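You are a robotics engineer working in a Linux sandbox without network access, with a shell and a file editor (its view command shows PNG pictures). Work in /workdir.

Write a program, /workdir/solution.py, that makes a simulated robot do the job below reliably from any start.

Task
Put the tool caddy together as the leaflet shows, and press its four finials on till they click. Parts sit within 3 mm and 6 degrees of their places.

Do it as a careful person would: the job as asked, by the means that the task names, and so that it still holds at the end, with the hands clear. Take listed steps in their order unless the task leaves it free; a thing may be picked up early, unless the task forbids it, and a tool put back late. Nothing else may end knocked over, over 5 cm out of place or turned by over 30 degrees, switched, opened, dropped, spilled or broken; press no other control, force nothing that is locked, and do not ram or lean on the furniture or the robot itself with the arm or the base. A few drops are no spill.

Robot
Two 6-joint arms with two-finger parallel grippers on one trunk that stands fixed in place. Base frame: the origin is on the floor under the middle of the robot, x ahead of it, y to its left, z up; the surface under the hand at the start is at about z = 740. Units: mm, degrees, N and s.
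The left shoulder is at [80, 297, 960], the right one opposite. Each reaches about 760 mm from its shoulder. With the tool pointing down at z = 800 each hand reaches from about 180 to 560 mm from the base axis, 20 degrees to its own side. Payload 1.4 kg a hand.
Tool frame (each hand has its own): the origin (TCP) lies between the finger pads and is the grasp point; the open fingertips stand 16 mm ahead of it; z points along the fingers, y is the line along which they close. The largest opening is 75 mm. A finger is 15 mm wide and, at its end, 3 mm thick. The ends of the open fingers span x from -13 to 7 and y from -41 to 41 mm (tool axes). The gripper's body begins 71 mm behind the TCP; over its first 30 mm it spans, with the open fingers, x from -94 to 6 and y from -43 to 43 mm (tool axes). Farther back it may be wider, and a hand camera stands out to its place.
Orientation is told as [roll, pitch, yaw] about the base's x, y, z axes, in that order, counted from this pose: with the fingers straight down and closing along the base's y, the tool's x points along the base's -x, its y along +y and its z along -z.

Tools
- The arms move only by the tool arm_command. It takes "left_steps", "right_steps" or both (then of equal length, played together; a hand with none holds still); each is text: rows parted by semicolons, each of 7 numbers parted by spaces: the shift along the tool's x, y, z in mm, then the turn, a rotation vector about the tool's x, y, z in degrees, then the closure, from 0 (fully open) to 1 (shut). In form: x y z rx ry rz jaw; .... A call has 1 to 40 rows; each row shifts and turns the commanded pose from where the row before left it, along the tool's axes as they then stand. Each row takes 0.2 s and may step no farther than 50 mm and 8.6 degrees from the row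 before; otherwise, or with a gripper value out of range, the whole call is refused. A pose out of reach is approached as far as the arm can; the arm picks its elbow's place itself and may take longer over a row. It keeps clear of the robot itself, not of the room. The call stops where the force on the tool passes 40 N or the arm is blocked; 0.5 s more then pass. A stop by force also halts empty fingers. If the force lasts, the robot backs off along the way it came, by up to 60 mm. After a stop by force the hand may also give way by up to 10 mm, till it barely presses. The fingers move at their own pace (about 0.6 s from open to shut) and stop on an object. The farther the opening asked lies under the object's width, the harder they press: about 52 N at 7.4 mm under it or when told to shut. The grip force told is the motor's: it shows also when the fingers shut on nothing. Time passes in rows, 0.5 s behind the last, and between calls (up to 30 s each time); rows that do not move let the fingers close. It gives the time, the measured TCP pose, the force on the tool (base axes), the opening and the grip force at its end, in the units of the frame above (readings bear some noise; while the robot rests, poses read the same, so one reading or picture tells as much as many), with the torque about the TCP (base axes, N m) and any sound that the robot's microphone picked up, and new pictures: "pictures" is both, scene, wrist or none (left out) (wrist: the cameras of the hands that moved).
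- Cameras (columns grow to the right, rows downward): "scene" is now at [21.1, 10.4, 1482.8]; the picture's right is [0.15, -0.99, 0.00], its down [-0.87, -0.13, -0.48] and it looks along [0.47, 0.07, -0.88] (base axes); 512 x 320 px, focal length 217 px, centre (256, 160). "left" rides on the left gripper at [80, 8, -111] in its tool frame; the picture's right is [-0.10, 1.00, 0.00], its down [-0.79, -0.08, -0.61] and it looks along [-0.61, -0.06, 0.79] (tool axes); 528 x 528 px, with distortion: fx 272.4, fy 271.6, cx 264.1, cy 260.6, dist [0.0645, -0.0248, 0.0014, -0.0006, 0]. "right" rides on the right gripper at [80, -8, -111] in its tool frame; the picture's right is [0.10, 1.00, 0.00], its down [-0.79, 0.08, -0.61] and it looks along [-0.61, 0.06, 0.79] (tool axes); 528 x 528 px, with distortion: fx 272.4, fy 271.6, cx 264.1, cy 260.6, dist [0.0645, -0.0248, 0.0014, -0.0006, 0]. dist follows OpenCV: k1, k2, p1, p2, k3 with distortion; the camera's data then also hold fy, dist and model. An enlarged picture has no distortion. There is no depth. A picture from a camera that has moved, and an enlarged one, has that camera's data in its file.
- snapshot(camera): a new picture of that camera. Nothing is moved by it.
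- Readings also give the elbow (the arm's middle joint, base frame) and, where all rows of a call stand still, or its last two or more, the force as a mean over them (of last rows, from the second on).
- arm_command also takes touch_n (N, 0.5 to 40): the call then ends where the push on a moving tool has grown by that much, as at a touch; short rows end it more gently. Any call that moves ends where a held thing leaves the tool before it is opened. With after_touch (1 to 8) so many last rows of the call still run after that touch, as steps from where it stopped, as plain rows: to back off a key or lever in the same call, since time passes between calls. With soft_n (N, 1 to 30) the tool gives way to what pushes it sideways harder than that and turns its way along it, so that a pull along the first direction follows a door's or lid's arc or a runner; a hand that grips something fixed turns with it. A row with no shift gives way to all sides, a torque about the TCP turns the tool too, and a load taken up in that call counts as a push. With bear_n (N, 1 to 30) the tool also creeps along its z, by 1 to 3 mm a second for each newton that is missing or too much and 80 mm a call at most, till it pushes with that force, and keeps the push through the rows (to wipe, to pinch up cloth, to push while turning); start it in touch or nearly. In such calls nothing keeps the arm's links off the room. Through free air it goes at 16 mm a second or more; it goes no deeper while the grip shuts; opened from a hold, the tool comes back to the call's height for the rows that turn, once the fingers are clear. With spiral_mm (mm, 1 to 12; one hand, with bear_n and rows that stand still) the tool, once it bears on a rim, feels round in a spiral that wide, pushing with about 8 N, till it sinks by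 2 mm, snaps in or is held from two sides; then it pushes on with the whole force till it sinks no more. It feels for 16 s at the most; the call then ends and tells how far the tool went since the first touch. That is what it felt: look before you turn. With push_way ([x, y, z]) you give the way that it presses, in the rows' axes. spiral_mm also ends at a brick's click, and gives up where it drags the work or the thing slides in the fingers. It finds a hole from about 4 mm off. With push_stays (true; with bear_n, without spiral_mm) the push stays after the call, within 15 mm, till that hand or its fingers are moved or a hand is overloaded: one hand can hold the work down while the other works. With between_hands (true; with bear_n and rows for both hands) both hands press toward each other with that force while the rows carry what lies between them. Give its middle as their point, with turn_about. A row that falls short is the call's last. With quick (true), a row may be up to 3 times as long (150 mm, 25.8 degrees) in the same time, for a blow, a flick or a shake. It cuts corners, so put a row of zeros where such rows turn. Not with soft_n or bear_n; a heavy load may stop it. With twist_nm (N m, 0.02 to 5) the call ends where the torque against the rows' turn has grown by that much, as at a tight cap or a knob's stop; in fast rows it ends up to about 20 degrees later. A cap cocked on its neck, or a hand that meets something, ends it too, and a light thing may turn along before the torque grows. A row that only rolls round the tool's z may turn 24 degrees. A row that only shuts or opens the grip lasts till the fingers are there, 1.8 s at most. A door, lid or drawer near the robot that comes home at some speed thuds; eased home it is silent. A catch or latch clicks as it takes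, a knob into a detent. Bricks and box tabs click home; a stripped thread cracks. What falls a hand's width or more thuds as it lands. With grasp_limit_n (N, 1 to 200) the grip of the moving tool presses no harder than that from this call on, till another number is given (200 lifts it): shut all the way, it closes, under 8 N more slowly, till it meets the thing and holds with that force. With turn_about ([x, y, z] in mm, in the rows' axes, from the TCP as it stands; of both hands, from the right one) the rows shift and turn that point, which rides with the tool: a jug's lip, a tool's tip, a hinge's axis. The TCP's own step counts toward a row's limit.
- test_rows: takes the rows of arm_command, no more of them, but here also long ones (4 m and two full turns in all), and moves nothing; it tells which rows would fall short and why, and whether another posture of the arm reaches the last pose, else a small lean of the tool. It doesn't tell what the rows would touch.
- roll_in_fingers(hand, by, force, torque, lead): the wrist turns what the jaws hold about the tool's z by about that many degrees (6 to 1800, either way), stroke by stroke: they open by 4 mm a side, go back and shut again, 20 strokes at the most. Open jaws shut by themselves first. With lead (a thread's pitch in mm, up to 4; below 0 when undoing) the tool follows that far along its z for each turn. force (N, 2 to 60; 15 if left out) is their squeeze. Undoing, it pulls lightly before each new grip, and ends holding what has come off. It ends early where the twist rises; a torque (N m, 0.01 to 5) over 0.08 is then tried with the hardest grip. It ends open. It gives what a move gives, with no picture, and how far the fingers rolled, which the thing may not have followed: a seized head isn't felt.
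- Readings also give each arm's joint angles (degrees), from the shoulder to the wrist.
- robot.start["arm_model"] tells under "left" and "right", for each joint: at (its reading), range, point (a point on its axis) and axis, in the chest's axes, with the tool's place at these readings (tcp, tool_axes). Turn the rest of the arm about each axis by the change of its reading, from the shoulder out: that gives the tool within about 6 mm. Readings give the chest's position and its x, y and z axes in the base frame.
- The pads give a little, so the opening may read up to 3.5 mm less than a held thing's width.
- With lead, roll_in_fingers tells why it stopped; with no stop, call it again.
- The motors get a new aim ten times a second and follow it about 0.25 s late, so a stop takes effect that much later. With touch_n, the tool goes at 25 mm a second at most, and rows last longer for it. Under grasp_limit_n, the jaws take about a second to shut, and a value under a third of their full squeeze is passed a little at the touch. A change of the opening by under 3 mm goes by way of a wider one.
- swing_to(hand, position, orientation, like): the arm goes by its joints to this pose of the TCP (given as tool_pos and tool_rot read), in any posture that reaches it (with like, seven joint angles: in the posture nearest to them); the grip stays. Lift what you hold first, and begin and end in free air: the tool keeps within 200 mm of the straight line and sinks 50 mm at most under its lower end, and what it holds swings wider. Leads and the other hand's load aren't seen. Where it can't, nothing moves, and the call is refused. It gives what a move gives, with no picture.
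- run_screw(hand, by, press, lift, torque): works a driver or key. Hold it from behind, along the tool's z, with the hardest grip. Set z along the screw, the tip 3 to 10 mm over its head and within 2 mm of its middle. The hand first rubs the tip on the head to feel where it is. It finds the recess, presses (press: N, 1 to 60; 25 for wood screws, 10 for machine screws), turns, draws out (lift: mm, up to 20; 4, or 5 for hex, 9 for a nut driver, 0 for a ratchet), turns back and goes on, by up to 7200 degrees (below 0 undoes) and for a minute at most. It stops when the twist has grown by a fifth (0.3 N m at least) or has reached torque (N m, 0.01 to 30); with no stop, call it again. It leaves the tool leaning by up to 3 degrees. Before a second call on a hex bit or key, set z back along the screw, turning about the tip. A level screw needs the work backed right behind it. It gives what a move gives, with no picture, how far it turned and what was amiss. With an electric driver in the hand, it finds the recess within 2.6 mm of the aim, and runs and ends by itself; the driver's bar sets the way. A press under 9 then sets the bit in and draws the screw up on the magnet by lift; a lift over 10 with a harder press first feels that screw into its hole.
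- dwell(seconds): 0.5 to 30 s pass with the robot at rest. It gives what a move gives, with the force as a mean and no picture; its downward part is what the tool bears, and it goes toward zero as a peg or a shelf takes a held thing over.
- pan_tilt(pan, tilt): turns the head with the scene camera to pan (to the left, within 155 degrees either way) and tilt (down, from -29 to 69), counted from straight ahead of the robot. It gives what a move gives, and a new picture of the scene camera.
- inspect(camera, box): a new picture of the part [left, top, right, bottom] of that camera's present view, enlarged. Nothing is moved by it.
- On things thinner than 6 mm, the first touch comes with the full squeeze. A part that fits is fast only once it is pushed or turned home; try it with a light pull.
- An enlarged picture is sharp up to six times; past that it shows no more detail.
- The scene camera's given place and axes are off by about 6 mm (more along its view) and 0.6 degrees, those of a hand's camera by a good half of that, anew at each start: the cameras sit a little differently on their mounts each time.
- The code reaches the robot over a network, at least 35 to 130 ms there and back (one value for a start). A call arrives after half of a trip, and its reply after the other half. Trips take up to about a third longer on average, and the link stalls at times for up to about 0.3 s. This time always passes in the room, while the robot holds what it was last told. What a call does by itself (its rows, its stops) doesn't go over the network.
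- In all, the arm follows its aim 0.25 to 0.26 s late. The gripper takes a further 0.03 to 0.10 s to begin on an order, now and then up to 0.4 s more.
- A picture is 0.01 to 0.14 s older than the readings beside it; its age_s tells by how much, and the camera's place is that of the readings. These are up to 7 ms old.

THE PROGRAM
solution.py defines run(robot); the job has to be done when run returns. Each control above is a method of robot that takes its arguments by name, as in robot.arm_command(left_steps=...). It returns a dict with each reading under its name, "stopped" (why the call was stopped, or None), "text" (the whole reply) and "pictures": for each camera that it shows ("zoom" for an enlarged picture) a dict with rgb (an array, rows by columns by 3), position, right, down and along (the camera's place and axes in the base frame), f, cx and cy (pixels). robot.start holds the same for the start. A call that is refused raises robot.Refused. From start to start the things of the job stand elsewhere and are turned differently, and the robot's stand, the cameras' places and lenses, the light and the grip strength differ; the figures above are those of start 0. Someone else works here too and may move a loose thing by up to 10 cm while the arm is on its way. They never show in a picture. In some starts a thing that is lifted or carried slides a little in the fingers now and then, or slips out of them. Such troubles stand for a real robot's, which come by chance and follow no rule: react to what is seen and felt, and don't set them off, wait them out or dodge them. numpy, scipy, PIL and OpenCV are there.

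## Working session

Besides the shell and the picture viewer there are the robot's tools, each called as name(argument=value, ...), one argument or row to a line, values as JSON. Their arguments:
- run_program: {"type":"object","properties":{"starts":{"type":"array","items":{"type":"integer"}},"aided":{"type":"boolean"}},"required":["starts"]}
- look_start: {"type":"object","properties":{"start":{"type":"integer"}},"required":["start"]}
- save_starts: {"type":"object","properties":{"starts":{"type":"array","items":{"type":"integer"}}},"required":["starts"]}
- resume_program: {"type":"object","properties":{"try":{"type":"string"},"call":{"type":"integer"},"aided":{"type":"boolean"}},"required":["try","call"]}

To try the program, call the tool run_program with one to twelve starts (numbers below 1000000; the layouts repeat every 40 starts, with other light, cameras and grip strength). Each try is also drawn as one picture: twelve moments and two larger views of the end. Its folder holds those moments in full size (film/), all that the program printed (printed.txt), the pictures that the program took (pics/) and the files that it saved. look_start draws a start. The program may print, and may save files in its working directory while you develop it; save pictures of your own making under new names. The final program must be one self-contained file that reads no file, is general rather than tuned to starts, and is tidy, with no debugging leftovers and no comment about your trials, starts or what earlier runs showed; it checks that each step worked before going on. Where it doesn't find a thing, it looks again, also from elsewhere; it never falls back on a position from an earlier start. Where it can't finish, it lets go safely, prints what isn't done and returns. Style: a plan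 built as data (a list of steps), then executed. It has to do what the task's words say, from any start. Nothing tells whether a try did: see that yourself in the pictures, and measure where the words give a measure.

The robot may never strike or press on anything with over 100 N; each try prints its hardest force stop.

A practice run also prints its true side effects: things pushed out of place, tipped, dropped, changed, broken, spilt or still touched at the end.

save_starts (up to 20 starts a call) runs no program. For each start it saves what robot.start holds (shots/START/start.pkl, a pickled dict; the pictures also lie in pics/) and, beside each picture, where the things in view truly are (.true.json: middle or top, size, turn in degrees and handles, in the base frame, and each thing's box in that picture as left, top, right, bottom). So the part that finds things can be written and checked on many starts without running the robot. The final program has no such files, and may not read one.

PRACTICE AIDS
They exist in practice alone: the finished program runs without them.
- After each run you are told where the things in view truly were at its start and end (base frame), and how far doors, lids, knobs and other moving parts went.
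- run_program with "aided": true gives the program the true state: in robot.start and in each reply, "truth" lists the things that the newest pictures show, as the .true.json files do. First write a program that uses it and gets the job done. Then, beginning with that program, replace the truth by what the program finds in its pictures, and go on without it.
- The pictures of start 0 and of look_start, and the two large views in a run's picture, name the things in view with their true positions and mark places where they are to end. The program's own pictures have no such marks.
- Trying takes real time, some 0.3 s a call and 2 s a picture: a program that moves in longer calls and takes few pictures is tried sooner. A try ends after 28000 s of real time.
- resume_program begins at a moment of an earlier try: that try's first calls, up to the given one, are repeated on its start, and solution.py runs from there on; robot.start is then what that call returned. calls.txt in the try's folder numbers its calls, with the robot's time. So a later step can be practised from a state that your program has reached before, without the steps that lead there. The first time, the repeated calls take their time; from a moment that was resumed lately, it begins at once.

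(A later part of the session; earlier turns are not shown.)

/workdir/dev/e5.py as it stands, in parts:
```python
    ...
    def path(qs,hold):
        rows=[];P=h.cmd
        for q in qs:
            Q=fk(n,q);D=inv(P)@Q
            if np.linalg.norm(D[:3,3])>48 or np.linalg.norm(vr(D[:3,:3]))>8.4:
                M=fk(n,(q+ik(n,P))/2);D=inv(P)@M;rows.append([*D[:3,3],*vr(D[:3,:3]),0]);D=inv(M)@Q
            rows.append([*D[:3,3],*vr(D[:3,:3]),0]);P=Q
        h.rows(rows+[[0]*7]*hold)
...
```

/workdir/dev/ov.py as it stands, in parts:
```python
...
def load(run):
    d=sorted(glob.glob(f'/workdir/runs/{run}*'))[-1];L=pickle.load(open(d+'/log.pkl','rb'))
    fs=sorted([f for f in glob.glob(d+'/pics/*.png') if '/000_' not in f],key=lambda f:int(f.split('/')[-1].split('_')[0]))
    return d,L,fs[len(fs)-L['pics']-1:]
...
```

```bash
cd /workdir && cat src/e_arm.py dev/spy.py dev/e6.py
```

```text
# ----------------------------------------------------------------------------
# One arm: soft joints with friction, and readings that are somewhat off
# ----------------------------------------------------------------------------

FRICTION = np.array([0.45, 1.5, 1.0, 0.75, 0.8, 0.8])
JOINT_DOUBT = np.array([1.3, 1.8, 1.8, 2.6, 2.6, 2.8])
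PLAY = np.array([0.15, 0.12, 0.12, 0.13, 0.14, 0.14])
ROW_MM, ROW_DEG, MOST_ROWS = 48.0, 8.3, 40
WIDEST = 75.0


class Arm:
    """Joint angles here are the motors' (`q` as read, `aim` as commanded); tool poses are true ones."""

    def __init__(self, robot, belief, name):
        self.robot, self.belief, self.name = robot, belief, name
        self.q = self.aim = inverse(name, self.read_pose(robot.start))
        self.droop = np.array([0.0, 0.2, -0.1, 0.0, 0.0, 0.0])
        self.gap, self.reply = WIDEST, robot.start
        belief.start((name, "offset"), JOINT_DOUBT)
        belief.start((name, "play"), PLAY)
        belief.start((name, "flex"), (0.6, 0.6, 0.5, 0.4), (0.0, 0.0, 0.7, 0.7))
        self.camera = Body(belief, name)
        mount = inv(self.read_pose(robot.start)) @ View(robot.start["pictures"][name]).frame
        self.camera.put(self, mount, (3, 3, 3.5, 0.35, 0.35, 0.35))
        self.take(robot.start)

    def read_pose(self, reply):
        return tool_pose(reply[self.name + "_tool_pos"], reply[self.name + "_tool_rot"])

    def keys(self):
        return [(self.name, key) for key in ("offset", "play", "flex")]

    def error(self, q):
        """How far the joints truly stand from their readings: fixed offsets, play, and bending under weight."""
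        offset, play, flex = (self.belief[key] for key in self.keys())
        weight = np.sin(np.radians([q[1] - 30, q[1] + q[2] - 14, q[1] + q[2] + q[3] - 180, q[4] - 90])) * (1, 1, -1, -1)
        return offset + play + np.r_[0, flex * weight, 0]

    def frame(self):
        return forward(self.name, self.q + self.error(self.q))

    def solid(self):
        return make_hand(round(self.opening)), self.frame()

    def joints(self, tool):
        true = inverse(self.name, tool)
        return true - self.error(true - self.error(true))

    def moved_to(self, q, stirred=0.0):
        keep = np.exp(-(np.abs(q - self.q) + stirred) / 1.5)
        self.belief.loosen((self.name, "play"), PLAY * np.sqrt(1 - keep ** 2), keep)
        self.q = q

    def take(self, reply, stirred=0.0):
        self.reply, self.opening = reply, reply[self.name + "_opening"]
        self.moved_to(inverse(self.name, self.read_pose(reply)), stirred)

    def picture(self, box=None):
        """A new picture of the hand's camera, or of a part of its view."""
        if box is None:
            view = View(self.robot.snapshot(camera=self.name)["pictures"][self.name])
        else:
            view = View(self.robot.inspect(camera=self.name, box=[int(v) for v in box])["pictures"]["zoom"])
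        self.moved_to(inverse(self.name, view.frame @ inv(self.camera.seat)))
        return view

    def send(self, aims, gap=None, stirred=0.0, **options):
        """Commands one row for each set of joint angles (more where a step is too long)."""
        self.gap = self.gap if gap is None else gap
        jaw, rows, last = np.clip(1 - self.gap / WIDEST, 0, 1), [], self.aim
        for aim in aims:
            step = inv(forward(self.name, last)) @ forward(self.name, aim)
            pieces = int(1.1 * max(norm(step[:3, 3]) / ROW_MM, norm(turn_of(step)) / ROW_DEG)) + 1
            path = [forward(self.name, q) for q in np.linspace(last, aim, pieces + 1)]
            rows += [[*step[:3, 3], *turn_of(step), jaw] for step in map(np.matmul, map(inv, path), path[1:])]
            last = aim
        self.aim = last
        for k in range(0, len(rows), MOST_ROWS):
            text = ";".join(" ".join(f"{value:.4f}" for value in row) for row in rows[k:k + MOST_ROWS])
            self.take(self.robot.arm_command(**{self.name + "_steps": text}, **options), stirred)
            if self.reply["stopped"]:
                return False
        return True

    def follow(self, path, gap=None, rest=1):
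        """Goes through joint angles, each aim leading by as much as the joint's friction holds it back."""
        path = np.array(path)
        lead = np.tanh((path[-1] - self.q if len(path) < 3 else np.gradient(path, axis=0) * len(path)) / 0.35)
        aims = path + self.droop + FRICTION * lead
        return self.send(list(aims) + [aims[-1]] * rest, gap)

    def swing(self, tool, gap=None, rest=1):
        """Moves by the joints, easing in and out."""
        goal, now = self.joints(tool), self.frame()
        size = max(norm(tool[:3, 3] - now[:3, 3]) / 28, norm(turn_of(inv(now) @ tool)) / 5.2, np.abs(goal - self.q).max() / 5)
        shares = (1 - np.cos(np.linspace(0, np.pi, int(size) + 4)[1:])) / 2
        return self.follow([self.q + share * (goal - self.q) for share in shares], gap, rest)

    def glide(self, tool, step=10.0, gap=None, rest=1):
        """Moves the tool along a straight line."""
        now = self.frame()
        count = int(max(norm(tool[:3, 3] - now[:3, 3]) / step, norm(turn_of(inv(now) @ tool)) / 3)) + 2
        return self.follow([self.joints(blend(now, tool, k / count)) for k in range(count + 1)], gap, rest)

    def settle(self, tool, gap=None):
        """Comes to rest at a nearby pose by a fading shiver, which leaves each joint in the middle of its friction."""
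        goal = self.joints(tool)
        aim = goal + self.droop
        shiver = FRICTION * (1, 1, -1, 1, 1, 1)
        aims = [aim + shiver * size * (-1) ** k for k, size in enumerate(np.linspace(2.2, 0.5, 14))]
        done = self.send(aims + [aim] * 3, gap, stirred=1.0)
        if done:
            self.droop += 0.6 * np.clip(goal - self.q, -0.6, 0.6)
        return done
# ---- development only ----
import pickle, time, traceback
np.set_printoptions(precision=2, suppress=True, linewidth=200)
LOG = {'calls': [], 'obs': [], 'lines': [], 'data': []}
def say(*a):
    t = LOG['calls'][-1][2].get('t') if LOG['calls'] else 0
    LOG['lines'].append(f"[{len(LOG['calls'])}] " + ' '.join(str(np.round(x, 2)) if isinstance(x, (float, np.ndarray)) else str(x) for x in a))
class Spy:
    def __init__(s, robot): s._r = robot; s.start = robot.start; s.Refused = robot.Refused
    def __getattr__(s, name):
        f = getattr(s._r, name)
        def call(**k):
            r = f(**k)
            LOG['calls'].append((name, k, {a: b for a, b in r.items() if a not in ('pictures',)}))
            for c, p in (r.get('pictures') or {}).items(): p['id'] = LOG['pics'] = LOG.get('pics', -1) + 1
            if r.get('stopped'): say('STOPPED', r['stopped'])
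            return r
        return call
_View_init = View.__init__
def _init(self, picture):
    _View_init(self, picture); self.id = picture.get('id')
View.__init__ = _init
_observe = observe
def observe(camera, views, body, others, along=(), *a, **k):
    before = body.frame(); eye0 = camera.frame(); t0 = time.process_time()
    fit = _observe(camera, views, body, others, along, *a, **k)
    rel = inv(inv(eye0) @ before) @ inv(camera.frame()) @ body.frame()
    LOG['obs'].append(dict(n=len(LOG['calls']), ids=[v.id for v in views], cam=camera.name, eye0=eye0, eye=camera.frame(), before=before, score=fit.score, motion=fit.motion,
        things=[(b.name, b.frame()) for b in (body, *along)], others=[(b.name, b.frame(), getattr(b, 'opening', None)) for b in others]))
    say(f"obs{len(LOG['obs'])-1}", camera.name, body.name, f"s={fit.score:.2f} n={fit.count} chi={norm(getattr(fit,'amounts',0)):.1f}", rel[:3, 3].round(1), turn_of(rel).round(1), f"{time.process_time()-t0:.1f}s")
    return fit
_run = run
def run(robot):
    t0 = time.time()
    try: _run(Spy(robot))
    except Exception: say(traceback.format_exc()); print(traceback.format_exc()[-900:])
    finally:
        pickle.dump(LOG, open('log.pkl', 'wb')); open('log.txt', 'w').write('\n'.join(LOG['lines']) + '\n')
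        print('real %.0f s, calls %d' % (time.time() - t0, len(LOG['calls'])))
def run(robot):
    B=Belief();L,R=Arm(robot,B,'left'),Arm(robot,B,'right')
    for a in (L,R):
        f=Body(B,'fingers',make_open_fingers());f.put(a,np.eye(4),[0.05]*6)
        v=View(robot.start['pictures'][a.name]);v.id='000_'+a.name
        observe(a.camera,[v],f,[],least=.3);say(a.name,'mount',B[a.camera])
    L.swing(tool_pose((230,430,1000),(0,0,35)));R.swing(tool_pose((230,-430,1000),(0,0,-35)))
    tr=robot.snapshot(camera='scene')['truth']
    b=[t for t in tr if t['name']=='caddy base'][0];ps=sorted([t for t in tr if t['name']=='grooved post'],key=lambda t:-t['centre'][1])
    base=Body(B,'base',make_base());base.put(None,flat(*b['centre'][:2],756,b['yaw']),on_table(1,1))
    rack=Body(B,'post rack',make_rack(110,26));rack.put(None,flat(*ps[0]['centre'][:2],760,ps[0]['yaw'])@shift(87),on_table(1,1))
    posts=[Body(B,'post',make_post()) for _ in range(4)]
    for i,(p,a) in enumerate(zip(posts,(0,-90,90,0))): p.put(rack,flat(-87+58*i,0,0,a),(.3,.3,.05,.1,.1,1))
    post=posts[0];P=post.frame()
    # target: mortise nearest the arm
    seats=[flat(83*sx,53*sy,0,y) for sx,sy,y in ((-1,-1,0),(1,-1,90),(1,1,180),(-1,1,270))]
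    best=None
    for seat in seats:
        for k in range(4):
            G=spin(z=90*k)@tool_pose((-2,0,62));room=min(joint_room(inverse('right',shift(z=h)@X@G)) for X in (P,base.frame()@seat) for h in (0,60))
            if best is None or room>best[0]: best=(room,seat,G)
    room,seat,G=best;say('room',room)
    R.swing(shift(z=110)@P@G);R.glide(shift(z=60)@P@G,rest=3)
    observe(R.camera,[R.picture()],rack,[R],posts,draws=3000)
    for k in range(2):
        R.settle(shift(z=42-4*k)@post.frame()@G,gap=44)
        v=R.picture();observe(R.camera,[v],rack,[R],posts);observe(R.camera,[v],post,[R,rack]+posts[1:])
        E=inv(post.frame()@G)@R.frame();say('pre-grasp error',E[:3,3],turn_of(E))
    R.glide(post.frame()@G,step=6,rest=2);E=inv(post.frame()@G)@R.frame();say('grasp error',E[:3,3],turn_of(E))
    v=R.picture();observe(R.camera,[v],rack,[R],posts);E=inv(post.frame()@G)@R.frame();say('grasp error seen',E[:3,3],turn_of(E))
    R.send([R.q+R.droop],gap=0);say('opening',R.opening,R.reply['right_gripper_force'])
    S=inv(R.frame())@post.frame();say('seat',S[:3,3],turn_of(S@G))
    post.put(R,S,(.7,.7,.7,1,1,1))
    R.glide(shift(z=30)@R.frame(),step=5);R.glide(shift(z=80)@R.frame(),step=20,rest=2)
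    v=R.picture();observe(R.camera,[v],post,[R]);v=R.picture((132,40,396,304));observe(R.camera,[v],post,[R])
    S=post.local();say('held',S[:3,3],turn_of(S@G))
    """
    R.swing(tool_pose((330,-60,950),(0,0,45)),rest=4)
    T=pose((300,100,930),turn((0,0,-60))@turn((0,-40,0))@DOWN);say('room',joint_room(inverse('left',T)))
    T=shift(*( post.frame()[:3,3]-carry(T@L.camera.seat,(0,-45,210))))@T;say(T[:3,3],joint_room(inverse('left',T)))
    L.swing(shift(-30,60,40)@T);L.swing(T,rest=5);v=L.picture();v.frame=L.camera.frame();u=v.pixels(post.frame()[:3,3])
    L.picture((u[0]-60,u[1]-60,u[0]+60,u[1]+60));L.swing(shift(-30,60,40)@T);L.swing(tool_pose((230,430,1000),(0,0,35)))
    """
    def goal(h): return shift(z=h)@base.frame()@seat@inv(post.local())
    def look(tag,zoom=True):
        for box in (None,(132,40,396,304))[:1+zoom]:
            v=R.picture(box);observe(R.camera,[v],post,[R],doubt=[.05]*6);observe(R.camera,[v],base,[R,post],doubt=on_table(.3,.2))
            E=inv(base.frame()@seat)@post.frame()@shift(z=-14);say(tag,'tip',E[:3,3],turn_of(E),'droop',R.droop)
        return E
    R.swing(goal(80));R.glide(goal(45),rest=2);look('high',False)
    for trial in range(5):
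        for k in range(3):
            R.settle(goal(24));E=look('hover',k==1)
            if norm(E[:2,3])<.4: break
        R.glide(goal(9),step=3,rest=2);E=look('down',False)
        if E[2,3]<-2:
            R.glide(goal(-3),step=4,rest=2);look('home',False)
        R.glide(goal(26),step=5)
    R.settle(goal(24));look('hover',False)
    R.glide(goal(16),step=3,rest=1)
    R.send([R.aim]*3,bear_n=8,spiral_mm=4);say(R.reply['text'][:600]);look('spiral',False)
    R.send([R.aim]*3);say('after',R.aim-R.q,R.reply['right_ft_force'])
    R.send([R.aim],gap=40);say('open',R.aim-R.q,R.reply['right_ft_force'])
    R.glide(shift(z=70)@R.frame(),rest=3);say('up',R.aim-R.q,R.reply['right_ft_force'])
    post.put(base,seat,(.4,.4,.1,.2,.2,2));v=R.picture();observe(R.camera,[v],base,[R,post],doubt=on_table(1,1));observe(R.camera,[v],post,[R,base])
    say('seat',B[post])
```

```bash
cd /workdir && python lay.py 0 20 | cut -c1-220; cat lay.py; cat dev/lib.py dev/ov.py dev/mont.py; ls shots/0 shots/0/*; python - <<'E'
import json
d=json.load(open('shots/0/pics/000_scene.true.json')) if __import__('os').path.exists('shots/0/pics/000_scene.true.json') else None
print(str(d)[:2500])
E
```

```text
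--- 0
   caddy base [204.0, 144.0, 16.0] (406,79,748|-66)
   grooved post [22.0, 22.0, 95.0] (449,-109,793|-102) (437,-165,793|168) (424,-222,793|-12) (412,-279,793|-102)
   cross divider [99.0, 6.0, 62.0] (285,377,777|-101) (326,369,777|-101)
   short panel [95.0, 6.0, 70.0] (367,361,781|-101) (409,354,781|-101)
   long panel [155.0, 6.0, 70.0] (450,346,781|-101) (491,338,781|-101)
   handle board [158.0, 6.0, 122.0] (533,331,807|-101)
   turned finial [26.0, 26.0, 25.0] (561,34,753|-20) (245,214,753|-156) (251,-160,753|30) (249,-79,753|-6)
--- 1
   caddy base [204.0, 144.0, 16.0] (424,135,748|151)
   grooved post [22.0, 22.0, 95.0] (487,-73,793|-84) (493,-131,793|-174) (500,-188,793|6) (506,-246,793|-84)
   cross divider [99.0, 6.0, 62.0] (361,388,777|-95) (403,384,777|-95)
   short panel [95.0, 6.0, 70.0] (445,380,781|-95) (486,376,781|-95)
   long panel [155.0, 6.0, 70.0] (528,372,781|-95) (570,368,781|-95)
   handle board [158.0, 6.0, 122.0] (612,364,807|-95)
   turned finial [26.0, 26.0, 25.0] (422,-11,753|-106) (576,-121,753|26) (357,-78,753|-110) (622,-287,753|-58)
--- 2
   caddy base [204.0, 144.0, 16.0] (432,107,748|14)
   grooved post [22.0, 22.0, 95.0] (580,-40,793|-107) (563,-96,793|163) (547,-151,793|-17)
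   cross divider [99.0, 6.0, 62.0] (343,411,777|-104) (384,401,777|-104)
   short panel [95.0, 6.0, 70.0] (425,391,781|-104) (465,381,781|-104)
   long panel [155.0, 6.0, 70.0] (506,371,781|-104) (547,361,781|-104)
   handle board [158.0, 6.0, 122.0] (588,351,807|-104)
   turned finial [26.0, 26.0, 25.0] (403,-122,753|-119) (663,-145,753|-147) (537,-322,753|-159)
   panel rack [80.0, 290.0, 20.0] (465,381,750|-104)
   post rack [220.0, 52.0, 20.0] (555,-124,750|-107)
--- 3
   caddy base [204.0, 144.0, 16.0] (520,26,748|34)
   grooved post [22.0, 22.0, 95.0] (595,-219,793|-108) (576,-274,793|162) (540,-384,793|-108)
   cross divider [99.0, 6.0, 62.0] (489,234,777|-84) (531,238,777|-84)
   short panel [95.0, 6.0, 70.0] (572,243,781|-84) (614,248,781|-84)
   long panel [155.0, 6.0, 70.0] (656,252,781|-84) (698,257,781|-84)
   handle board [158.0, 6.0, 122.0] (739,262,807|-84)
   turned finial [26.0, 26.0, 25.0] (456,-185,753|145) (518,-460,753|86) (389,-134,753|75) (459,-454,753|-146)
   post rack [220.0, 52.0, 20.0] (567,-302,750|-108)
--- 4
   caddy base [204.0, 144.0, 16.0] (517,2,748|16)
   grooved post [22.0, 22.0, 95.0] (412,-161,793|-73) (429,-216,793|-163) (445,-272,793|17) (462,-327,793|-73)
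   cross divider [99.0, 6.0, 62.0] (352,294,777|-84) (394,298,777|-84)
   short panel [95.0, 6.0, 70.0] (436,302,781|-84) (477,307,781|-84)
   long panel [155.0, 6.0, 70.0] (519,311,781|-84) (561,315,781|-84)
   handle board [158.0, 6.0, 122.0] (603,320,807|-84)
   turned finial [26.0, 26.0, 25.0] (548,-312,753|-59) (274,-453,753|126) (324,-334,753|-68) (298,-63,753|-46)
--- 5
   caddy base [204.0, 144.0, 16.0] (331,149,748|-173)
   grooved post [22.0, 22.0, 95.0] (378,-87,793|-77) (391,-143,793|-167) (404,-200,793|13) (417,-256,793|-77)
   cross divider [99.0, 6.0, 62.0] (274,423,777|-96) (315,418,777|-96)
   short panel [95.0, 6.0, 70.0] (357,414,781|-96) (399,409,781|-96)
   long panel [155.0, 6.0, 70.0] (440,405,781|-96) (482,400,781|-96)
   handle board [158.0, 6.0, 122.0] (524,395,807|-96)
   turned finial [26.0, 26.0, 25.0] (384,23,753|40) (481,27,753|-132) (456,-319,753|180) (311,-7,753|-134)
--- 6
   caddy base [204.0, 144.0, 16.0] (459,191,748|-172)
   grooved post [22.0, 22.0, 95.0] (536,-88,793|-115) (511,-140,793|155) (487,-193,793|-25) (462,-246,793|-115)
   cross divider [99.0, 6.0, 62.0] (252,369,777|-81) (293,376,777|-81)
   short panel [95.0, 6.0, 70.0] (335,383,781|-81) (376,390,781|-81)
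   long panel [155.0, 6.0, 70.0] (418,396,781|-81) (459,403,781|-81)
   handle board [158.0, 6.0, 122.0] (500,410,807|-81)
   turned finial [26.0, 26.0, 25.0] (333,-171,753|-38) (509,-9,753|58) (230,200,753|169) (376,-250,753|-97)
--- 7
   caddy base [204.0, 144.0, 16.0] (358,35,748|-18)
   grooved post [22.0, 22.0, 95.0] (438,-243,793|-111) (417,-297,793|159) (396,-351,793|-21) (375,-405,793|-111)
   cross divider [99.0, 6.0, 62.0] (362,305,777|-99) (404,299,777|-99)
   short panel [95.0, 6.0, 70.0] (445,292,781|-99) (487,286,781|-99)
   long panel [155.0, 6.0, 70.0] (528,280,781|-99) (570,274,781|-99)
   handle board [158.0, 6.0, 122.0] (611,267,807|-99)
   turned finial [26.0, 26.0, 25.0] (447,-165,753|-78) (348,-101,753|-20) (299,-203,753|-70) (301,-359,753|36)
--- 8
   caddy base [204.0, 144.0, 16.0] (539,99,748|84)
   grooved post [22.0, 22.0, 95.0] (556,-126,793|-89) (558,-184,793|-179) (559,-242,793|1) (561,-300,793|-89)
   cross divider [99.0, 6.0, 62.0] (361,382,777|-101) (402,374,777|-101)
   short panel [95.0, 6.0, 70.0] (443,366,781|-101) (484,359,781|-101)
   long panel [155.0, 6.0, 70.0] (526,351,781|-101) (567,343,781|-101)
   handle board [158.0, 6.0, 122.0] (608,335,807|-101)
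   turned finial [26.0, 26.0, 25.0] (323,-155,753|94) (377,-52,753|101) (645,-59,753|-173) (417,-122,753|157)
--- 9
   caddy base [204.0, 144.0, 16.0] (390,60,748|17)
   grooved post [22.0, 22.0, 95.0] (421,-133,793|-101) (410,-190,793|169) (399,-247,793|-11) (389,-304,793|-101)
   cross divider [99.0, 6.0, 62.0] (339,307,777|-89) (381,308,777|-89)
   short panel [95.0, 6.0, 70.0] (423,308,781|-89) (465,309,781|-89)
   long panel [155.0, 6.0, 70.0] (507,309,781|-89) (549,310,781|-89)
   handle board [158.0, 6.0, 122.0] (591,310,807|-89)
   turned finial [26.0, 26.0, 25.0] (444,197,753|114) (231,177,753|-155) (542,9,753|-94) (285,-211,753|-135)
--- 10
   caddy base [204.0, 144.0, 16.0] (486,81,748|156)
   grooved post [22.0, 22.0, 95.0] (491,-83,793|-111) (470,-137,793|159) (449,-191,793|-21) (428,-245,793|-111)
   cross divider [99.0, 6.0, 62.0] (254,382,777|-114) (292,365,777|-114)
   short panel [95.0, 6.0, 70.0] (330,348,781|-114) (369,331,781|-114)
   long panel [155.0, 6.0, 70.0] (407,315,781|-114) (446,298,781|-114)
   handle board [158.0, 6.0, 122.0] (484,281,807|-114)
   turned finial [26.0, 26.0, 25.0] (281,-284,753|64) (624,-125,753|55) (237,29,753|-13) (430,-431,753|60)
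--- 11
   caddy base [204.0, 144.0, 16.0] (339,101,748|-133)
   grooved post [22.0, 22.0, 95.0] (413,-150,793|-104) (399,-206,793|166) (385,-262,793|-14) (371,-319,793|-104)
   cross divider [99.0, 6.0, 62.0] (371,401,777|-113) (410,385,777|-113)
   short panel [95.0, 6.0, 70.0] (448,368,781|-113) (487,352,781|-113)
   long panel [155.0, 6.0, 70.0] (525,335,781|-113) (564,318,781|-113)
   handle board [158.0, 6.0, 122.0] (603,302,807|-113)
   turned finial [26.0, 26.0, 25.0] (528,-96,753|67) (521,-267,753|84) (648,-297,753|158) (350,-59,753|156)
--- 12
   caddy base [204.0, 144.0, 16.0] (468,-19,748|152)
   grooved post [22.0, 22.0, 95.0] (559,-215,793|-112) (538,-269,793|158) (516,-323,793|-22) (495,-377,793|-112)
   cross divider [99.0, 6.0, 62.0] (260,276,777|-72) (300,289,777|-72)
   short panel [95.0, 6.0, 70.0] (340,302,781|-72) (380,315,781|-72)
   long panel [155.0, 6.0, 70.0] (420,328,781|-72) (460,341,781|-72)
   handle board [158.0, 6.0, 122.0] (500,354,807|-72)
   turned finial [26.0, 26.0, 25.0] (333,-257,753|-159) (389,130,753|-165) (292,-412,753|77) (397,-227,753|121)
--- 13
   caddy base [204.0, 144.0, 16.0] (479,15,748|-106)
   grooved post [22.0, 22.0, 95.0] (508,-171,793|-97) (501,-228,793|173) (493,-286,793|-7) (486,-343,793|-97)
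   cross divider [99.0, 6.0, 62.0] (325,317,777|-100) (367,310,777|-100)
   short panel [95.0, 6.0, 70.0] (408,302,781|-100) (450,295,781|-100)
   long panel [155.0, 6.0, 70.0] (491,288,781|-100) (532,281,781|-100)
   handle board [158.0, 6.0, 122.0] (574,274,807|-100)
   turned finial [26.0, 26.0, 25.0] (589,-309,753|-151) (325,-36,753|-85) (301,-270,753|-103) (418,-203,753|-161)
--- 14
   caddy base [204.0, 144.0, 16.0] (459,66,748|171)
   grooved post [22.0, 22.0, 95.0] (498,-151,793|-85) (509,-267,793|5) (515,-325,793|-85)
   cross divider [99.0, 6.0, 62.0] (413,342,777|-110) (452,328,777|-110)
   short panel [95.0, 6.0, 70.0] (491,313,781|-110) (531,299,781|-110)
   long panel [155.0, 6.0, 70.0] (570,284,781|-110) (610,269,781|-110)
   handle board [158.0, 6.0, 122.0] (649,255,807|-110)
   turned finial [26.0, 26.0, 25.0] (322,190,753|-150) (268,-371,753|9) (340,-272,753|125) (577,-158,753|69)
   post rack [220.0, 52.0, 20.0] (507,-238,750|-85)
--- 15
   caddy base [204.0, 144.0, 16.0] (496,114,748|-163)
   grooved post [22.0, 22.0, 95.0] (494,-162,793|-88) (496,-220,793|-178) (498,-278,793|2) (500,-336,793|-88)
   cross divider [99.0, 6.0, 62.0] (355,308,777|-84) (397,312,777|-84)
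   short panel [95.0, 6.0, 70.0] (439,316,781|-84) (480,321,781|-84)
   long panel [155.0, 6.0, 70.0] (522,325,781|-84) (564,329,781|-84)
   handle board [158.0, 6.0, 122.0] (606,333,807|-84)
   turned finial [26.0, 26.0, 25.0] (596,-136,753|-122) (556,-53,753|10) (591,-382,753|163) (432,-198,753|-124)
--- 16
   caddy base [204.0, 144.0, 16.0] (461,59,748|93)
   grooved post [22.0, 22.0, 95.0] (455,-133,793|-59) (485,-183,793|-149) (515,-232,793|31) (545,-282,793|-59)
   cross divider [99.0, 6.0, 62.0] (351,392,777|-119) (388,371,777|-119)
   short panel [95.0, 6.0, 70.0] (425,351,781|-119) (461,330,781|-119)
   long panel [155.0, 6.0, 70.0] (498,310,781|-119) (534,289,781|-119)
   handle board [158.0, 6.0, 122.0] (571,269,807|-119)
   turned finial [26.0, 26.0, 25.0] (593,-2,753|118) (325,6,753|-156) (385,-420,753|-50) (381,-357,753|17)
--- 17
   caddy base [204.0, 144.0, 16.0] (269,133,748|30)
   grooved post [22.0, 22.0, 95.0] (412,-201,793|-81) (420,-258,793|-171) (429,-316,793|9) (438,-373,793|-81)
   cross divider [99.0, 6.0, 62.0] (282,351,777|-85) (324,355,777|-85)
   short panel [95.0, 6.0, 70.0] (366,359,781|-85) (408,362,781|-85)
   long panel [155.0, 6.0, 70.0] (449,366,781|-85) (491,370,781|-85)
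   handle board [158.0, 6.0, 122.0] (533,373,807|-85)
   turned finial [26.0, 26.0, 25.0] (332,-65,753|43) (244,-151,753|12) (519,-122,753|-115) (248,-264,753|53)
--- 18
   caddy base [204.0, 144.0, 16.0] (363,55,748|145)
   grooved post [22.0, 22.0, 95.0] (271,-196,793|-61) (299,-247,793|-151) (327,-298,793|29) (355,-349,793|-61)
   cross divider [99.0, 6.0, 62.0] (297,327,777|-99) (339,321,777|-99)
   short panel [95.0, 6.0, 70.0] (381,314,781|-99) (422,308,781|-99)
   long panel [155.0, 6.0, 70.0] (464,302,781|-99) (505,295,781|-99)
   handle board [158.0, 6.0, 122.0] (547,289,807|-99)
   turned finial [26.0, 26.0, 25.0] (203,-126,753|-92) (360,-127,753|8) (520,-263,753|62)
   post rack [220.0, 52.0, 20.0] (313,-272,750|-61)
--- 19
   caddy base [204.0, 144.0, 16.0] (281,77,748|-64)
   grooved post [22.0, 22.0, 95.0] (382,-124,793|-77) (395,-181,793|-167) (407,-237,793|13) (420,-294,793|-77)
   cross divider [99.0, 6.0, 62.0] (176,304,777|-77) (217,313,777|-77)
   short panel [95.0, 6.0, 70.0] (258,323,781|-77) (299,332,781|-77)
   long panel [155.0, 6.0, 70.0] (340,341,781|-77) (381,351,781|-77)
   handle board [158.0, 6.0, 122.0] (422,360,807|-77)
   turned finial [26.0, 26.0, 25.0] (501,-172,753|179) (247,-231,753|-179) (296,-134,753|-149) (343,-387,753|17)
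import json,glob,sys
for s in range(int(sys.argv[1]),int(sys.argv[2])):
    th={}
    for c in ['scene','left','right']:
        for t in json.load(open(f'shots/{s}/pics/000_{c}.true.json'))['things']:
            th[(t['name'],tuple(t['centre']))]=t
    print('---',s)
    names={}
    for (n,c),t in th.items(): names.setdefault(n,[]).append(t)
    for n,ts in names.items():
        print('  ',n,ts[0]['size'],' '.join(f"({t['centre'][0]:.0f},{t['centre'][1]:.0f},{t['centre'][2]:.0f}|{t['yaw']:.0f})" for t in ts))
import glob,pickle,time,json,sys
for _f in sorted(glob.glob('/workdir/src/[a-y]_*.py')): exec(compile(open(_f).read(),_f,'exec'))
np.set_printoptions(precision=2,suppress=True,linewidth=170)
def overlay(view,things,others=(),scale=2,col=(255,255,0),img=None,crop=None):
    if img is None: img=cv2.resize(np.clip(view.rgb,0,255).astype(np.uint8),None,fx=scale,fy=scale,interpolation=cv2.INTER_CUBIC)
    p,n=edge_samples(view,things,others)
    for u in view.pixels(p): cv2.circle(img,tuple(int(round(((a+.5)*scale-.5)*16)) for a in u),10,col,-1,cv2.LINE_AA,4)
    return img
def save(imgs,cols=3,path='/workdir/pics/m.png',scale=1):
    imgs=[cv2.resize(i,None,fx=scale,fy=scale,interpolation=cv2.INTER_AREA) if scale!=1 else i for i in imgs]
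    h=max(i.shape[0] for i in imgs);w=max(i.shape[1] for i in imgs);cols=min(cols,len(imgs))
    W=np.zeros((h*((len(imgs)+cols-1)//cols),w*cols,3),np.uint8)
    for k,i in enumerate(imgs): W[k//cols*h:k//cols*h+i.shape[0],k%cols*w:k%cols*w+i.shape[1]]=i
    cv2.imwrite(path,W[...,::-1])
def loadpic(path):
    p=json.load(open(path[:-4]+'.json'));p['rgb']=cv2.imread(path)[...,::-1].copy();return p
def truepose(t,z): return flat(t['centre'][0],t['centre'][1],z,t['yaw'])
def fit_params(make,p0,data,iters=6,reaches=(4,3,3,2,2,2),verbose=True):
    """data: list of [views(list of (view,others)), pose, basis]; joint fit of shape parameters and poses"""
    names=list(p0);p=np.array([p0[k] for k in names],float)
    am=[np.zeros(d[2].shape[1]) for d in data]
    for reach in reaches:
        sh=make(**dict(zip(names,p)))
        dE=[(make(**dict(zip(names,p+np.eye(len(p))[k]*.01))).edges-sh.edges)/.01 for k in range(len(p))]
        H=np.eye(len(p))*.3;g=np.zeros(len(p));sc=[];res=[]
        for i,(sights,T,basis) in enumerate(data):
            f=refine(sights,[(sh,T)],basis,am[i],(reach,reach))
            if not f.count: continue
            am[i]=f.amounts;P=f.motion@T;sc.append(f.score)
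            A=[];Bm=[];o=[];w=[]
            for v,others in sights:
                pts,n=edge_samples(v,[(sh,P)],others)
                if not len(pts): continue
                loc=carry(inv(P),pts);a=sh.edges[:,0];d=sh.edges[:,1]-a
                s=np.clip(((loc[:,None]-a)*d).sum(2)/(d*d).sum(1),0,1);dist=norm(a+s[...,None]*d-loc[:,None],axis=2);e=dist.argmin(1);s=s[np.arange(len(e)),e][:,None]
                ok=dist.min(1)<1e-3
                off,cl=edge_offsets(v,pts,n,reach)
                A.append(np.array([((v.pixels(pts+.01*((D[e,0]*(1-s)+D[e,1]*s)@P[:3,:3].T))-v.pixels(pts))*n).sum(1)*100*ok for D in dE]).T)
                Bm.append(pixel_rates(v,pts,n,basis));o.append(off);w.append(cl/(1+(off/(reach/3))**2)**2)
            A,Bm,o,w=map(np.concatenate,(A,Bm,o,w))
            HB=Bm.T@(Bm*w[:,None])+np.eye(Bm.shape[1]);HAB=A.T@(Bm*w[:,None])
            H+=A.T@(A*w[:,None])-HAB@np.linalg.solve(HB,HAB.T);g+=A.T@(w*o)-HAB@np.linalg.solve(HB,Bm.T@(w*o)-am[i]*.5);res.append(o[w>.3])
        p=p+np.linalg.solve(H,g)
    if verbose: print({k:round(float(v),2) for k,v in zip(names,p)},'sd',np.sqrt(np.diag(inv(H)))*.5,'score',np.round(np.mean(sc),3),'rms',np.concatenate(res).std().round(3))
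    return dict(zip(names,p)),[motions((d[2]@a)[None])[0]@d[1] for d,a in zip(data,am)]
# ov.py run obs... : overlays of logged observations (before = red, after = yellow)
from lib import *
def shape_of(name,opening=None):
    if name in SIDE: return make_hand(round(opening))
    n=name.rstrip(' 0123456789')
    return {'base':make_base,'post rack':lambda:make_rack(110,26),'panel rack':lambda:make_rack(40,145),'post':make_post,'divider':make_divider,'short panel':lambda:make_panel(47.5),'long panel':lambda:make_panel(77.5),'handle board':make_handle,'finial':make_finial,'fingers':make_open_fingers}[n]()
def load(run):
    d=sorted(glob.glob(f'/workdir/runs/{run}*'))[-1];L=pickle.load(open(d+'/log.pkl','rb'))
    fs=sorted([f for f in glob.glob(d+'/pics/*.png') if '/000_' not in f],key=lambda f:int(f.split('/')[-1].split('_')[0]))
    return d,L,fs[len(fs)-L['pics']-1:]
def sight(d,L,fs,k,j=-1):
    o=L['obs'][k];i=o['ids'][j]
    v=View(loadpic(fs[i] if isinstance(i,int) else d+f"/pics/000_{o['cam']}.png"));v.frame=o['eye']
    return v,[(shape_of(n),f) for n,f in o['things']],[(shape_of(n,w),f) for n,f,w in o['others']],o
if __name__=='__main__':
    d,L,fs=load(sys.argv[1]);ims=[];sc=float(sys.argv[2])
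    for k in sys.argv[3:]:
        v,th,oth,o=sight(d,L,fs,int(k))
        im=overlay(v,th,oth,2);cv2.putText(im,f"obs{k} s={o['score']:.2f}",(5,30),0,1,(255,255,255),2);ims.append(im)
    save(ims,3,scale=sc/2)
import sys
from PIL import Image,ImageDraw
out,cols,scale=sys.argv[1],int(sys.argv[2]),float(sys.argv[3]);fs=sys.argv[4:]
ims=[Image.open(f).convert('RGB') for f in fs]
ims=[i.resize((int(i.width*scale),int(i.height*scale)),Image.LANCZOS) for i in ims]
w=max(i.width for i in ims);h=max(i.height for i in ims)
W=Image.new('RGB',(w*cols,h*((len(ims)+cols-1)//cols)))
for k,(i,f) in enumerate(zip(ims,fs)):
    ImageDraw.Draw(i).text((3,3),f.split('/')[-1],fill=(255,255,0));W.paste(i,((k%cols)*w,(k//cols)*h))
W.save(out)
shots/0/start.pkl

shots/0:
pics
start.pkl

shots/0/pics:
000_left.json
000_left.png
000_left.true.json
000_right.json
000_right.png
000_right.true.json
000_scene.json
000_scene.png
000_scene.true.json
{'time_s': 0.0, 'things': [{'name': 'caddy base', 'centre': [406.0, 79.0, 748.0], 'size': [204.0, 144.0, 16.0], 'yaw': -66.0, 'tilt': 0, 'foot_top_z': [740.0, 756.0], 'box': [224, 141, 287, 189]}, {'name': 'grooved post', 'centre': [449.0, -109.0, 793.0], 'size': [22.0, 22.0, 95.0], 'yaw': -102.0, 'tilt': 0, 'foot_top_z': [746.0, 841.0]}, {'name': 'grooved post', 'centre': [437.0, -165.0, 793.0], 'size': [22.0, 22.0, 95.0], 'yaw': 168.0, 'tilt': 0, 'foot_top_z': [746.0, 841.0]}, {'name': 'grooved post', 'centre': [424.0, -222.0, 793.0], 'size': [22.0, 22.0, 95.0], 'yaw': -12.0, 'tilt': 0, 'foot_top_z': [746.0, 841.0]}, {'name': 'grooved post', 'centre': [412.0, -279.0, 793.0], 'size': [22.0, 22.0, 95.0], 'yaw': -102.0, 'tilt': 0, 'foot_top_z': [746.0, 841.0], 'box': [350, 162, 365, 178]}, {'name': 'cross divider', 'centre': [285.0, 377.0, 777.0], 'size':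 [99.0, 6.0, 62.0], 'yaw': -101.0, 'tilt': 0, 'foot_top_z': [746.0, 808.0], 'box': [148, 171, 180, 187]}, {'name': 'short panel', 'centre': [367.0, 361.0, 781.0], 'size': [95.0, 6.0, 70.0], 'yaw': -101.0, 'tilt': 0, 'foot_top_z': [746.0, 816.0], 'box': [161, 150, 190, 167]}, {'name': 'long panel', 'centre': [450.0, 346.0, 781.0], 'size': [155.0, 6.0, 70.0], 'yaw': -101.0, 'tilt': 0, 'foot_top_z': [746.0, 816.0], 'box': [171, 135, 208, 151]}, {'name': 'cross divider', 'centre': [326.0, 369.0, 777.0], 'size': [99.0, 6.0, 62.0], 'yaw': -101.0, 'tilt': 0, 'foot_top_z': [746.0, 808.0], 'box': [155, 160, 186, 177]}, {'name': 'short panel', 'centre': [409.0, 354.0, 781.0], 'size': [95.0, 6.0, 70.0], 'yaw': -101.0, 'tilt': 0, 'foot_top_z': [746.0, 816.0], 'box': [169, 141, 196, 158]}, {'name': 'long panel', 'centre': [491.0, 338.0, 781.0], 'size': [155.0, 6.0, 70.0], 'yaw': -101.0, 'tilt': 0, 'foot_top_z': [746.0, 816.0], 'box': [188, 126, 212, 143]}, {'name': 'handle board', 'centre': [533.0, 331.0, 807.0], 'size': [158.0, 6.0, 122.0], 'yaw': -101.0, 'tilt': 0, 'foot_top_z': [746.0, 868.0], 'box': [191, 117, 217, 135]}, {'name': 'turned finial', 'centre': [561.0, 34.0, 753.0], 'size': [26.0, 26.0, 25.0], 'yaw': -20.0, 'tilt': 0, 'foot_top_z': [740.0, 765.0], 'box': [268, 128, 275, 136]}, {'name': 'turned finial', 'centre': [245.0, 214.0, 753.0], 'size': [26.0, 26.0, 25.0], 'yaw': -156.0, 'tilt': 0, 'foot_top_z': [740.0, 765.0], 'box': [205, 196, 213, 204]}, {'name': 'turned finial', 'centre': [251.0, -160.0, 753.0], 'size': [26.0, 26.0, 25.0], 'yaw': 30.0, 'tilt': 0, 'foot_top_z': [740.0, 765.0], 'box': [313, 211,
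```

View /workdir/start0/pics/000_scene.png

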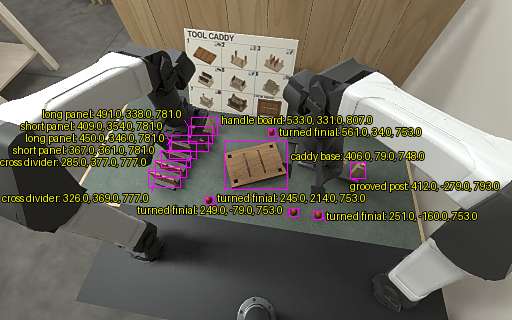

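```bash
cd /workdir && for d in runs/*; do echo $d $(ls $d/pics/*.png | wc -l); done | tr '\n' ';'; echo; cat dev/e2.py dev/e3.py | cut -c1-240; ls pics | tr '\n' ' '; cat dev/t5.py dev/e8.py | cut -c1-260
```

```text
runs/002_start1 3;runs/003_start5 13;runs/004_start5 17;runs/005_start0 32;runs/005_start18 32;runs/005_start7 32;runs/005_start9 32;runs/006_start5 7;runs/007_start0 24;runs/007_start5 24;runs/008_start0 40;runs/008_start5 40;runs/009_start0 3;runs/010_start0 3;runs/011_start19 42;runs/011_start7 41;runs/012_start19 38;runs/012_start7 44;runs/013_start18 41;runs/013_start19 41;runs/013_start7 41;runs/014_start3 6;
def run(robot):
    H={h:Hand(robot,h) for h in SIDE};log=[];t0=time.time()
    base=[t for t in robot.start['truth'] if t['name']=='caddy base'][0];c=np.array(base['centre'])
    def shot(h,tag,box=None):
        r=robot.snapshot(camera=h.n) if box is None else robot.inspect(camera=h.n,box=box)
        log.append((tag,h.n,h.cmd.copy(),{k:v for k,v in h.last.items() if k!='pictures'},list(r['pictures'].values())[0]))
    def park(h): h.go(tool([230,430*SIDE[h.n],1000],[0,0,35*SIDE[h.n]]))
    for h in H.values(): park(h)
    r=robot.snapshot(camera='scene');log.append(('scene',None,None,robot.start['truth'],r['pictures']['scene']))
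    rng=np.random.default_rng(1)
    for h in H.values():
        h.go(tool([300,200*SIDE[h.n],960]))
        n=0
        for k in range(3000):
            yaw=rng.uniform(-140,140);T=tool([0,0,rng.uniform(860,960)],[rng.uniform(-12,12),rng.uniform(-12,12),yaw])
            T[:2,3]=c[:2]+rv([0,0,yaw])[:2,0]*rng.uniform(0,40)+rng.uniform(-35,35,2)
            if not feasible(h.n,T,6): continue
            if T[2,3]<920 and T[1,3]>c[1]+20: continue
            q0=ik(h.n,h.cmd);q1=ik(h.n,T)
            if abs(q0[5]-q1[5])>150: continue
            h.go(T,hold=2);shot(h,'base');n+=1
            if n==1:
                for j in (0,.7,.92,1):
                    h.go(h.cmd,jaw=j,hold=4);shot(h,'finger',[165,170,365,370])
                h.go(h.cmd,jaw=0,hold=4)
            if n==10: break
        T=h.cmd.copy();T[2,3]=960;h.go(T);h.go(tool([300,200*SIDE[h.n],960]));park(h)
    pickle.dump(log,open('e2.pkl','wb'));print('real',time.time()-t0,time.strftime('%X'))
def run(robot):
    R=Hand(robot,'right');L=Hand(robot,'left')
    L.go(tool([230,430,1000],[0,0,35]))
    R.go(tool([300,-100,1000]))
    def z(n=1):
        v=robot.snapshot(camera='scene')['pictures']['scene'];p=R.read()@[-20,0,-35,1];d=p[:3]-v['position'];u=np.array([d@v['right'],d@v['down']])/(d@v['along'])*v['f']+[v['cx'],v['cy']]
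        robot.inspect(camera='scene',box=[int(u[0]-64),int(u[1]-40),int(u[0]+64),int(u[1]+40)]);R.show()
    for axes in ([[1,0,0],[0,0,-1],[0,1,0]],):
        v=robot.start['pictures']['scene']
        zt=np.array([0.15,1,0]);yt=np.array([330,20,1100])-v['position'];zt=zt-yt*(zt@yt)/(yt@yt);zt/=np.linalg.norm(zt);yt/=np.linalg.norm(yt)
        for sg in (1,-1):
            T=pose([330,20,1100],np.array([np.cross(sg*yt,zt),sg*yt,zt]).T);print(ik('right',T))
            if feasible('right',T):
                R.go(T,jaw=1,hold=5);z();R.go(T,jaw=0,hold=5);z();break
all0.png m.png m2.png from ov import *
def aims(L,start,h):
    T=tool_pose(start[h+'_tool_pos'],start[h+'_tool_rot']);out=[]
    for i,(n,k,r) in enumerate(L['calls']):
        if n=='arm_command' and h+'_steps' in k:
            rows=[[float(x) for x in row.split()] for row in k[h+'_steps'].split(';')]
            for row in rows: T=T@pose(row[:3],turn(row[3:6]))
            out.append((i+1,len(rows),T.copy(),tool_pose(r[h+'_tool_pos'],r[h+'_tool_rot']),r))
    return out
if __name__=='__main__':
  for s in (7,19):
    d,L,fs=load(f'012_start{s}');st=pickle.load(open(f'../shots/{s}/start.pkl','rb'))
    for i,n,A,T,r in aims(L,st,'right'):
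        if n==17 and i>18:
            e=inverse('right',T)-inverse('right',A);tip=carry(T,(0,0,76))-carry(A,(0,0,76));az=np.radians(inverse('right',T)[0]);R=turn((0,0,np.degrees(az)))
            print(s,i,e,'tip r,t,z',tip@R,'tcp',(T[:3,3]-A[:3,3])@R,np.round(inverse('right',T)) if i<24 else '')
def run(robot):
    B=Belief();A={h:Arm(robot,B,h) for h in SIDE};L=A['left'];R=A['right']
    R.swing(tool_pose((230,-390,1000),(0,0,-35)))
    def probe(h,poses,tag):
        P=forward(h,A[h].aim);rows=[]
        for Q in poses:
            D=inv(P)@Q;rows.append([*D[:3,3],*turn_of(D),.8]);P=Q
        r=robot.test_rows(**{h+'_steps':';'.join(' '.join(f'{v:.3f}' for v in row) for row in rows)});say(tag,r['text'][:260].replace('\n',' | '))
    L.swing(tool_pose((300,300,950),(0,0,0)))
    for y in (300,150):
      for yaw,z in ((90,808),(-90,808),(0,808),(0,760),(90,760),(0,850)):
        probe('left',[tool_pose((330,y,950),(0,0,yaw*.9))]+[tool_pose((x,y,z),(0,0,yaw*.9)) for x in range(330,130,-10)],f'y{y} yaw{yaw} z{z} (row k: x=350-10k)')
    # side views of the right hand and the plate
    R.swing(tool_pose((300,-60,930),(0,0,0)),gap=6)
    for yaw,p in ((-95,(320,170,900)),(-130,(400,150,900))):
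        T=pose(p,turn((0,0,yaw))@turn((0,-50,0))@DOWN);say(joint_room(inverse('left',T)))
        if joint_room(inverse('left',T))>3: L.swing(T,rest=4);L.picture();LOG['data'].append(R.frame())
    robot.snapshot(camera='scene')
    L.swing(tool_pose((330,300,980),(0,0,0)));R.swing(tool_pose((300,-60,930),(0,0,80)),gap=6)
    T=pose((320,190,900),turn((0,0,-95))@turn((0,-50,0))@DOWN);L.swing(T,rest=4);L.picture();LOG['data'].append(R.frame())
```

```bash
cd /workdir && cut -c1-330 runs/014_start3/log.txt | head -14; python - <<'E'
import pickle,glob
seen={}
for f in glob.glob('runs/*/log.pkl'):
    try: L=pickle.load(open(f,'rb'))
    except Exception as e: continue
    if not isinstance(L,dict): continue
    for n,k,r in L['calls']:
        for key in r:
            if key not in seen: seen[key]=(n,str(r[key])[:90])
for k,v in seen.items():
    if not k.startswith('left_'): print(repr(k),v)
E
```

```text
[3] y300 yaw90 z808 (row k: x=350-10k) left hand would fall short: row 13, 14, 15, 16, 17, 18, 19, 20, 21 (row 13: the arm would meet the robot's body; short by 5.0 mm and 0.0 degrees; no clear posture reaches the last pose from here)
[4] y300 yaw-90 z808 (row k: x=350-10k) left hand would fall short: row 13, 14, 15, 16, 17, 18, 19, 20, 21 (row 13: the arm would meet the robot's body; short by 5.0 mm and 0.0 degrees; no clear posture reaches the last pose from here)
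[5] y300 yaw0 z808 (row k: x=350-10k) left hand would fall short: row 14, 15, 16, 17, 18, 19, 20, 21 (row 14: the arm would meet the robot's body; short by 14.0 mm and 0.0 degrees; no clear posture reaches the last pose from here)
[6] y300 yaw0 z760 (row k: x=350-10k) left hand would fall short: row 15, 16, 17, 18, 19, 20, 21 (row 15: the arm would meet the robot's body; short by 7.0 mm and 0.0 degrees; no clear posture reaches the last pose from here)
[7] y300 yaw90 z760 (row k: x=350-10k) left hand would fall short: row 13, 14, 15, 16, 17, 18, 19, 20, 21 (row 13: the arm would meet the robot's body; short by 7.0 mm and 0.0 degrees; no clear posture reaches the last pose from here)
[8] y300 yaw0 z850 (row k: x=350-10k) left hand would fall short: row 13, 14, 15, 16, 17, 18, 19, 20, 21 (row 13: the arm would meet the robot's body; short by 7.0 mm and 0.0 degrees; no clear posture reaches the last pose from here)
[9] y150 yaw90 z808 (row k: x=350-10k) left hand would fall short: row 13, 14, 15, 16, 17, 18, 19, 20, 21 (row 13: the arm would meet the robot's body; short by 5.0 mm and 0.0 degrees; no clear posture reaches the last pose from here)
[10] y150 yaw-90 z808 (row k: x=350-10k) left hand would fall short: row 13, 14, 15, 16, 17, 18, 19, 20, 21 (row 13: the arm would meet the robot's body; short by 5.0 mm and 0.0 degrees; no clear posture reaches the last pose from here)
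[11] y150 yaw0 z808 (row k: x=350-10k) left hand would fall short: row 19, 20, 21 (row 19: the arm would meet the robot's body; short by 11.0 mm and 0.0 degrees; no clear posture reaches the last pose from here)
[12] y150 yaw0 z760 (row k: x=350-10k) left hand would fall short: row 19, 20, 21 (row 19: the arm would meet the robot's body; short by 11.0 mm and 0.0 degrees; no clear posture reaches the last pose from here)
[13] y150 yaw90 z760 (row k: x=350-10k) left hand would fall short: row 13, 14, 15, 16, 17, 18, 19, 20, 21 (row 13: the arm would meet the robot's body; short by 7.0 mm and 0.0 degrees; no clear posture reaches the last pose from here)
[14] y150 yaw0 z850 (row k: x=350-10k) left hand would fall short: row 19, 20, 21 (row 19: the arm would meet the robot's body; short by 10.0 mm and 0.0 degrees; no clear posture reaches the last pose from here)
[15] 30.55
[17] -13.47
'stopped' ('arm_command', 'None')
'text' ('arm_command', 't: 3.3\nleft_tool_pos: [278.2, 437.6, 954.4]\nleft_tool_rot: [-0.1, 1.2, 0.9]\nleft_ft_force:')
't' ('arm_command', '3.3')
'right_tool_pos' ('arm_command', '[228.0, -390.9, 1001.6]')
'right_tool_rot' ('arm_command', '[-0.3, -0.2, -34.9]')
'right_ft_force' ('arm_command', '[2.7, -1.2, 2.8]')
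'right_ft_torque' ('arm_command', '[-0.02, -0.05, -0.04]')
'right_opening' ('arm_command', '75.3')
'right_gripper_force' ('arm_command', '0.0')
'right_joint angles' ('arm_command', '[-29.5, -8.1, 0.0, 107.2, 80.8, 90.3, 5.4]')
'right_elbow' ('arm_command', '[46.3, -290.5, 1221.3]')
"right joints allow a turn about the tool's z of" ('arm_command', '[120.0, -130.0]')
'chest position' ('arm_command', '[0.1, -0.0, 959.9]')
'chest axes' ('arm_command', '[[1.0, 0.0, 0.0], [0.0, 1.0, 0.0], [0.0, 0.0, 1.0]]')
'head pan, tilt' ('arm_command', '[-1.9, 52.9]')
'truth' ('arm_command', "[{'name': 'caddy base', 'centre': [520.0, 26.0, 748.0], 'size': [204.0, 144.0, 16.0], 'yaw")
"left joints allow a turn about the tool's z of" ('arm_command', '[120.0, -120.0]')
'left hand would fall short' ('test_rows', "row 13, 14, 15, 16, 17, 18, 19, 20, 21 (row 13: the arm would meet the robot's body; short")
'right_mean force' ('arm_command', '[-4.27, -4.46, -1.12]')
'taken' ('snapshot', '')
'2.03 times; it has an f, cx and cy of its own' ('inspect', '')
'4.42 times; it has an f, cx and cy of its own' ('inspect', '')
'the right tool went since the first touch' ('arm_command', '[-0.1, -0.4, 0.1]')
'4.41 times; it has an f, cx and cy of its own' ('inspect', '')
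'right hand out of reach, approached as far as the arm can' ('arm_command', 'row 11 (row 11: joint 4 at its end (1 is at the shoulder); short by 23.0 mm and 2.0 degree')
```

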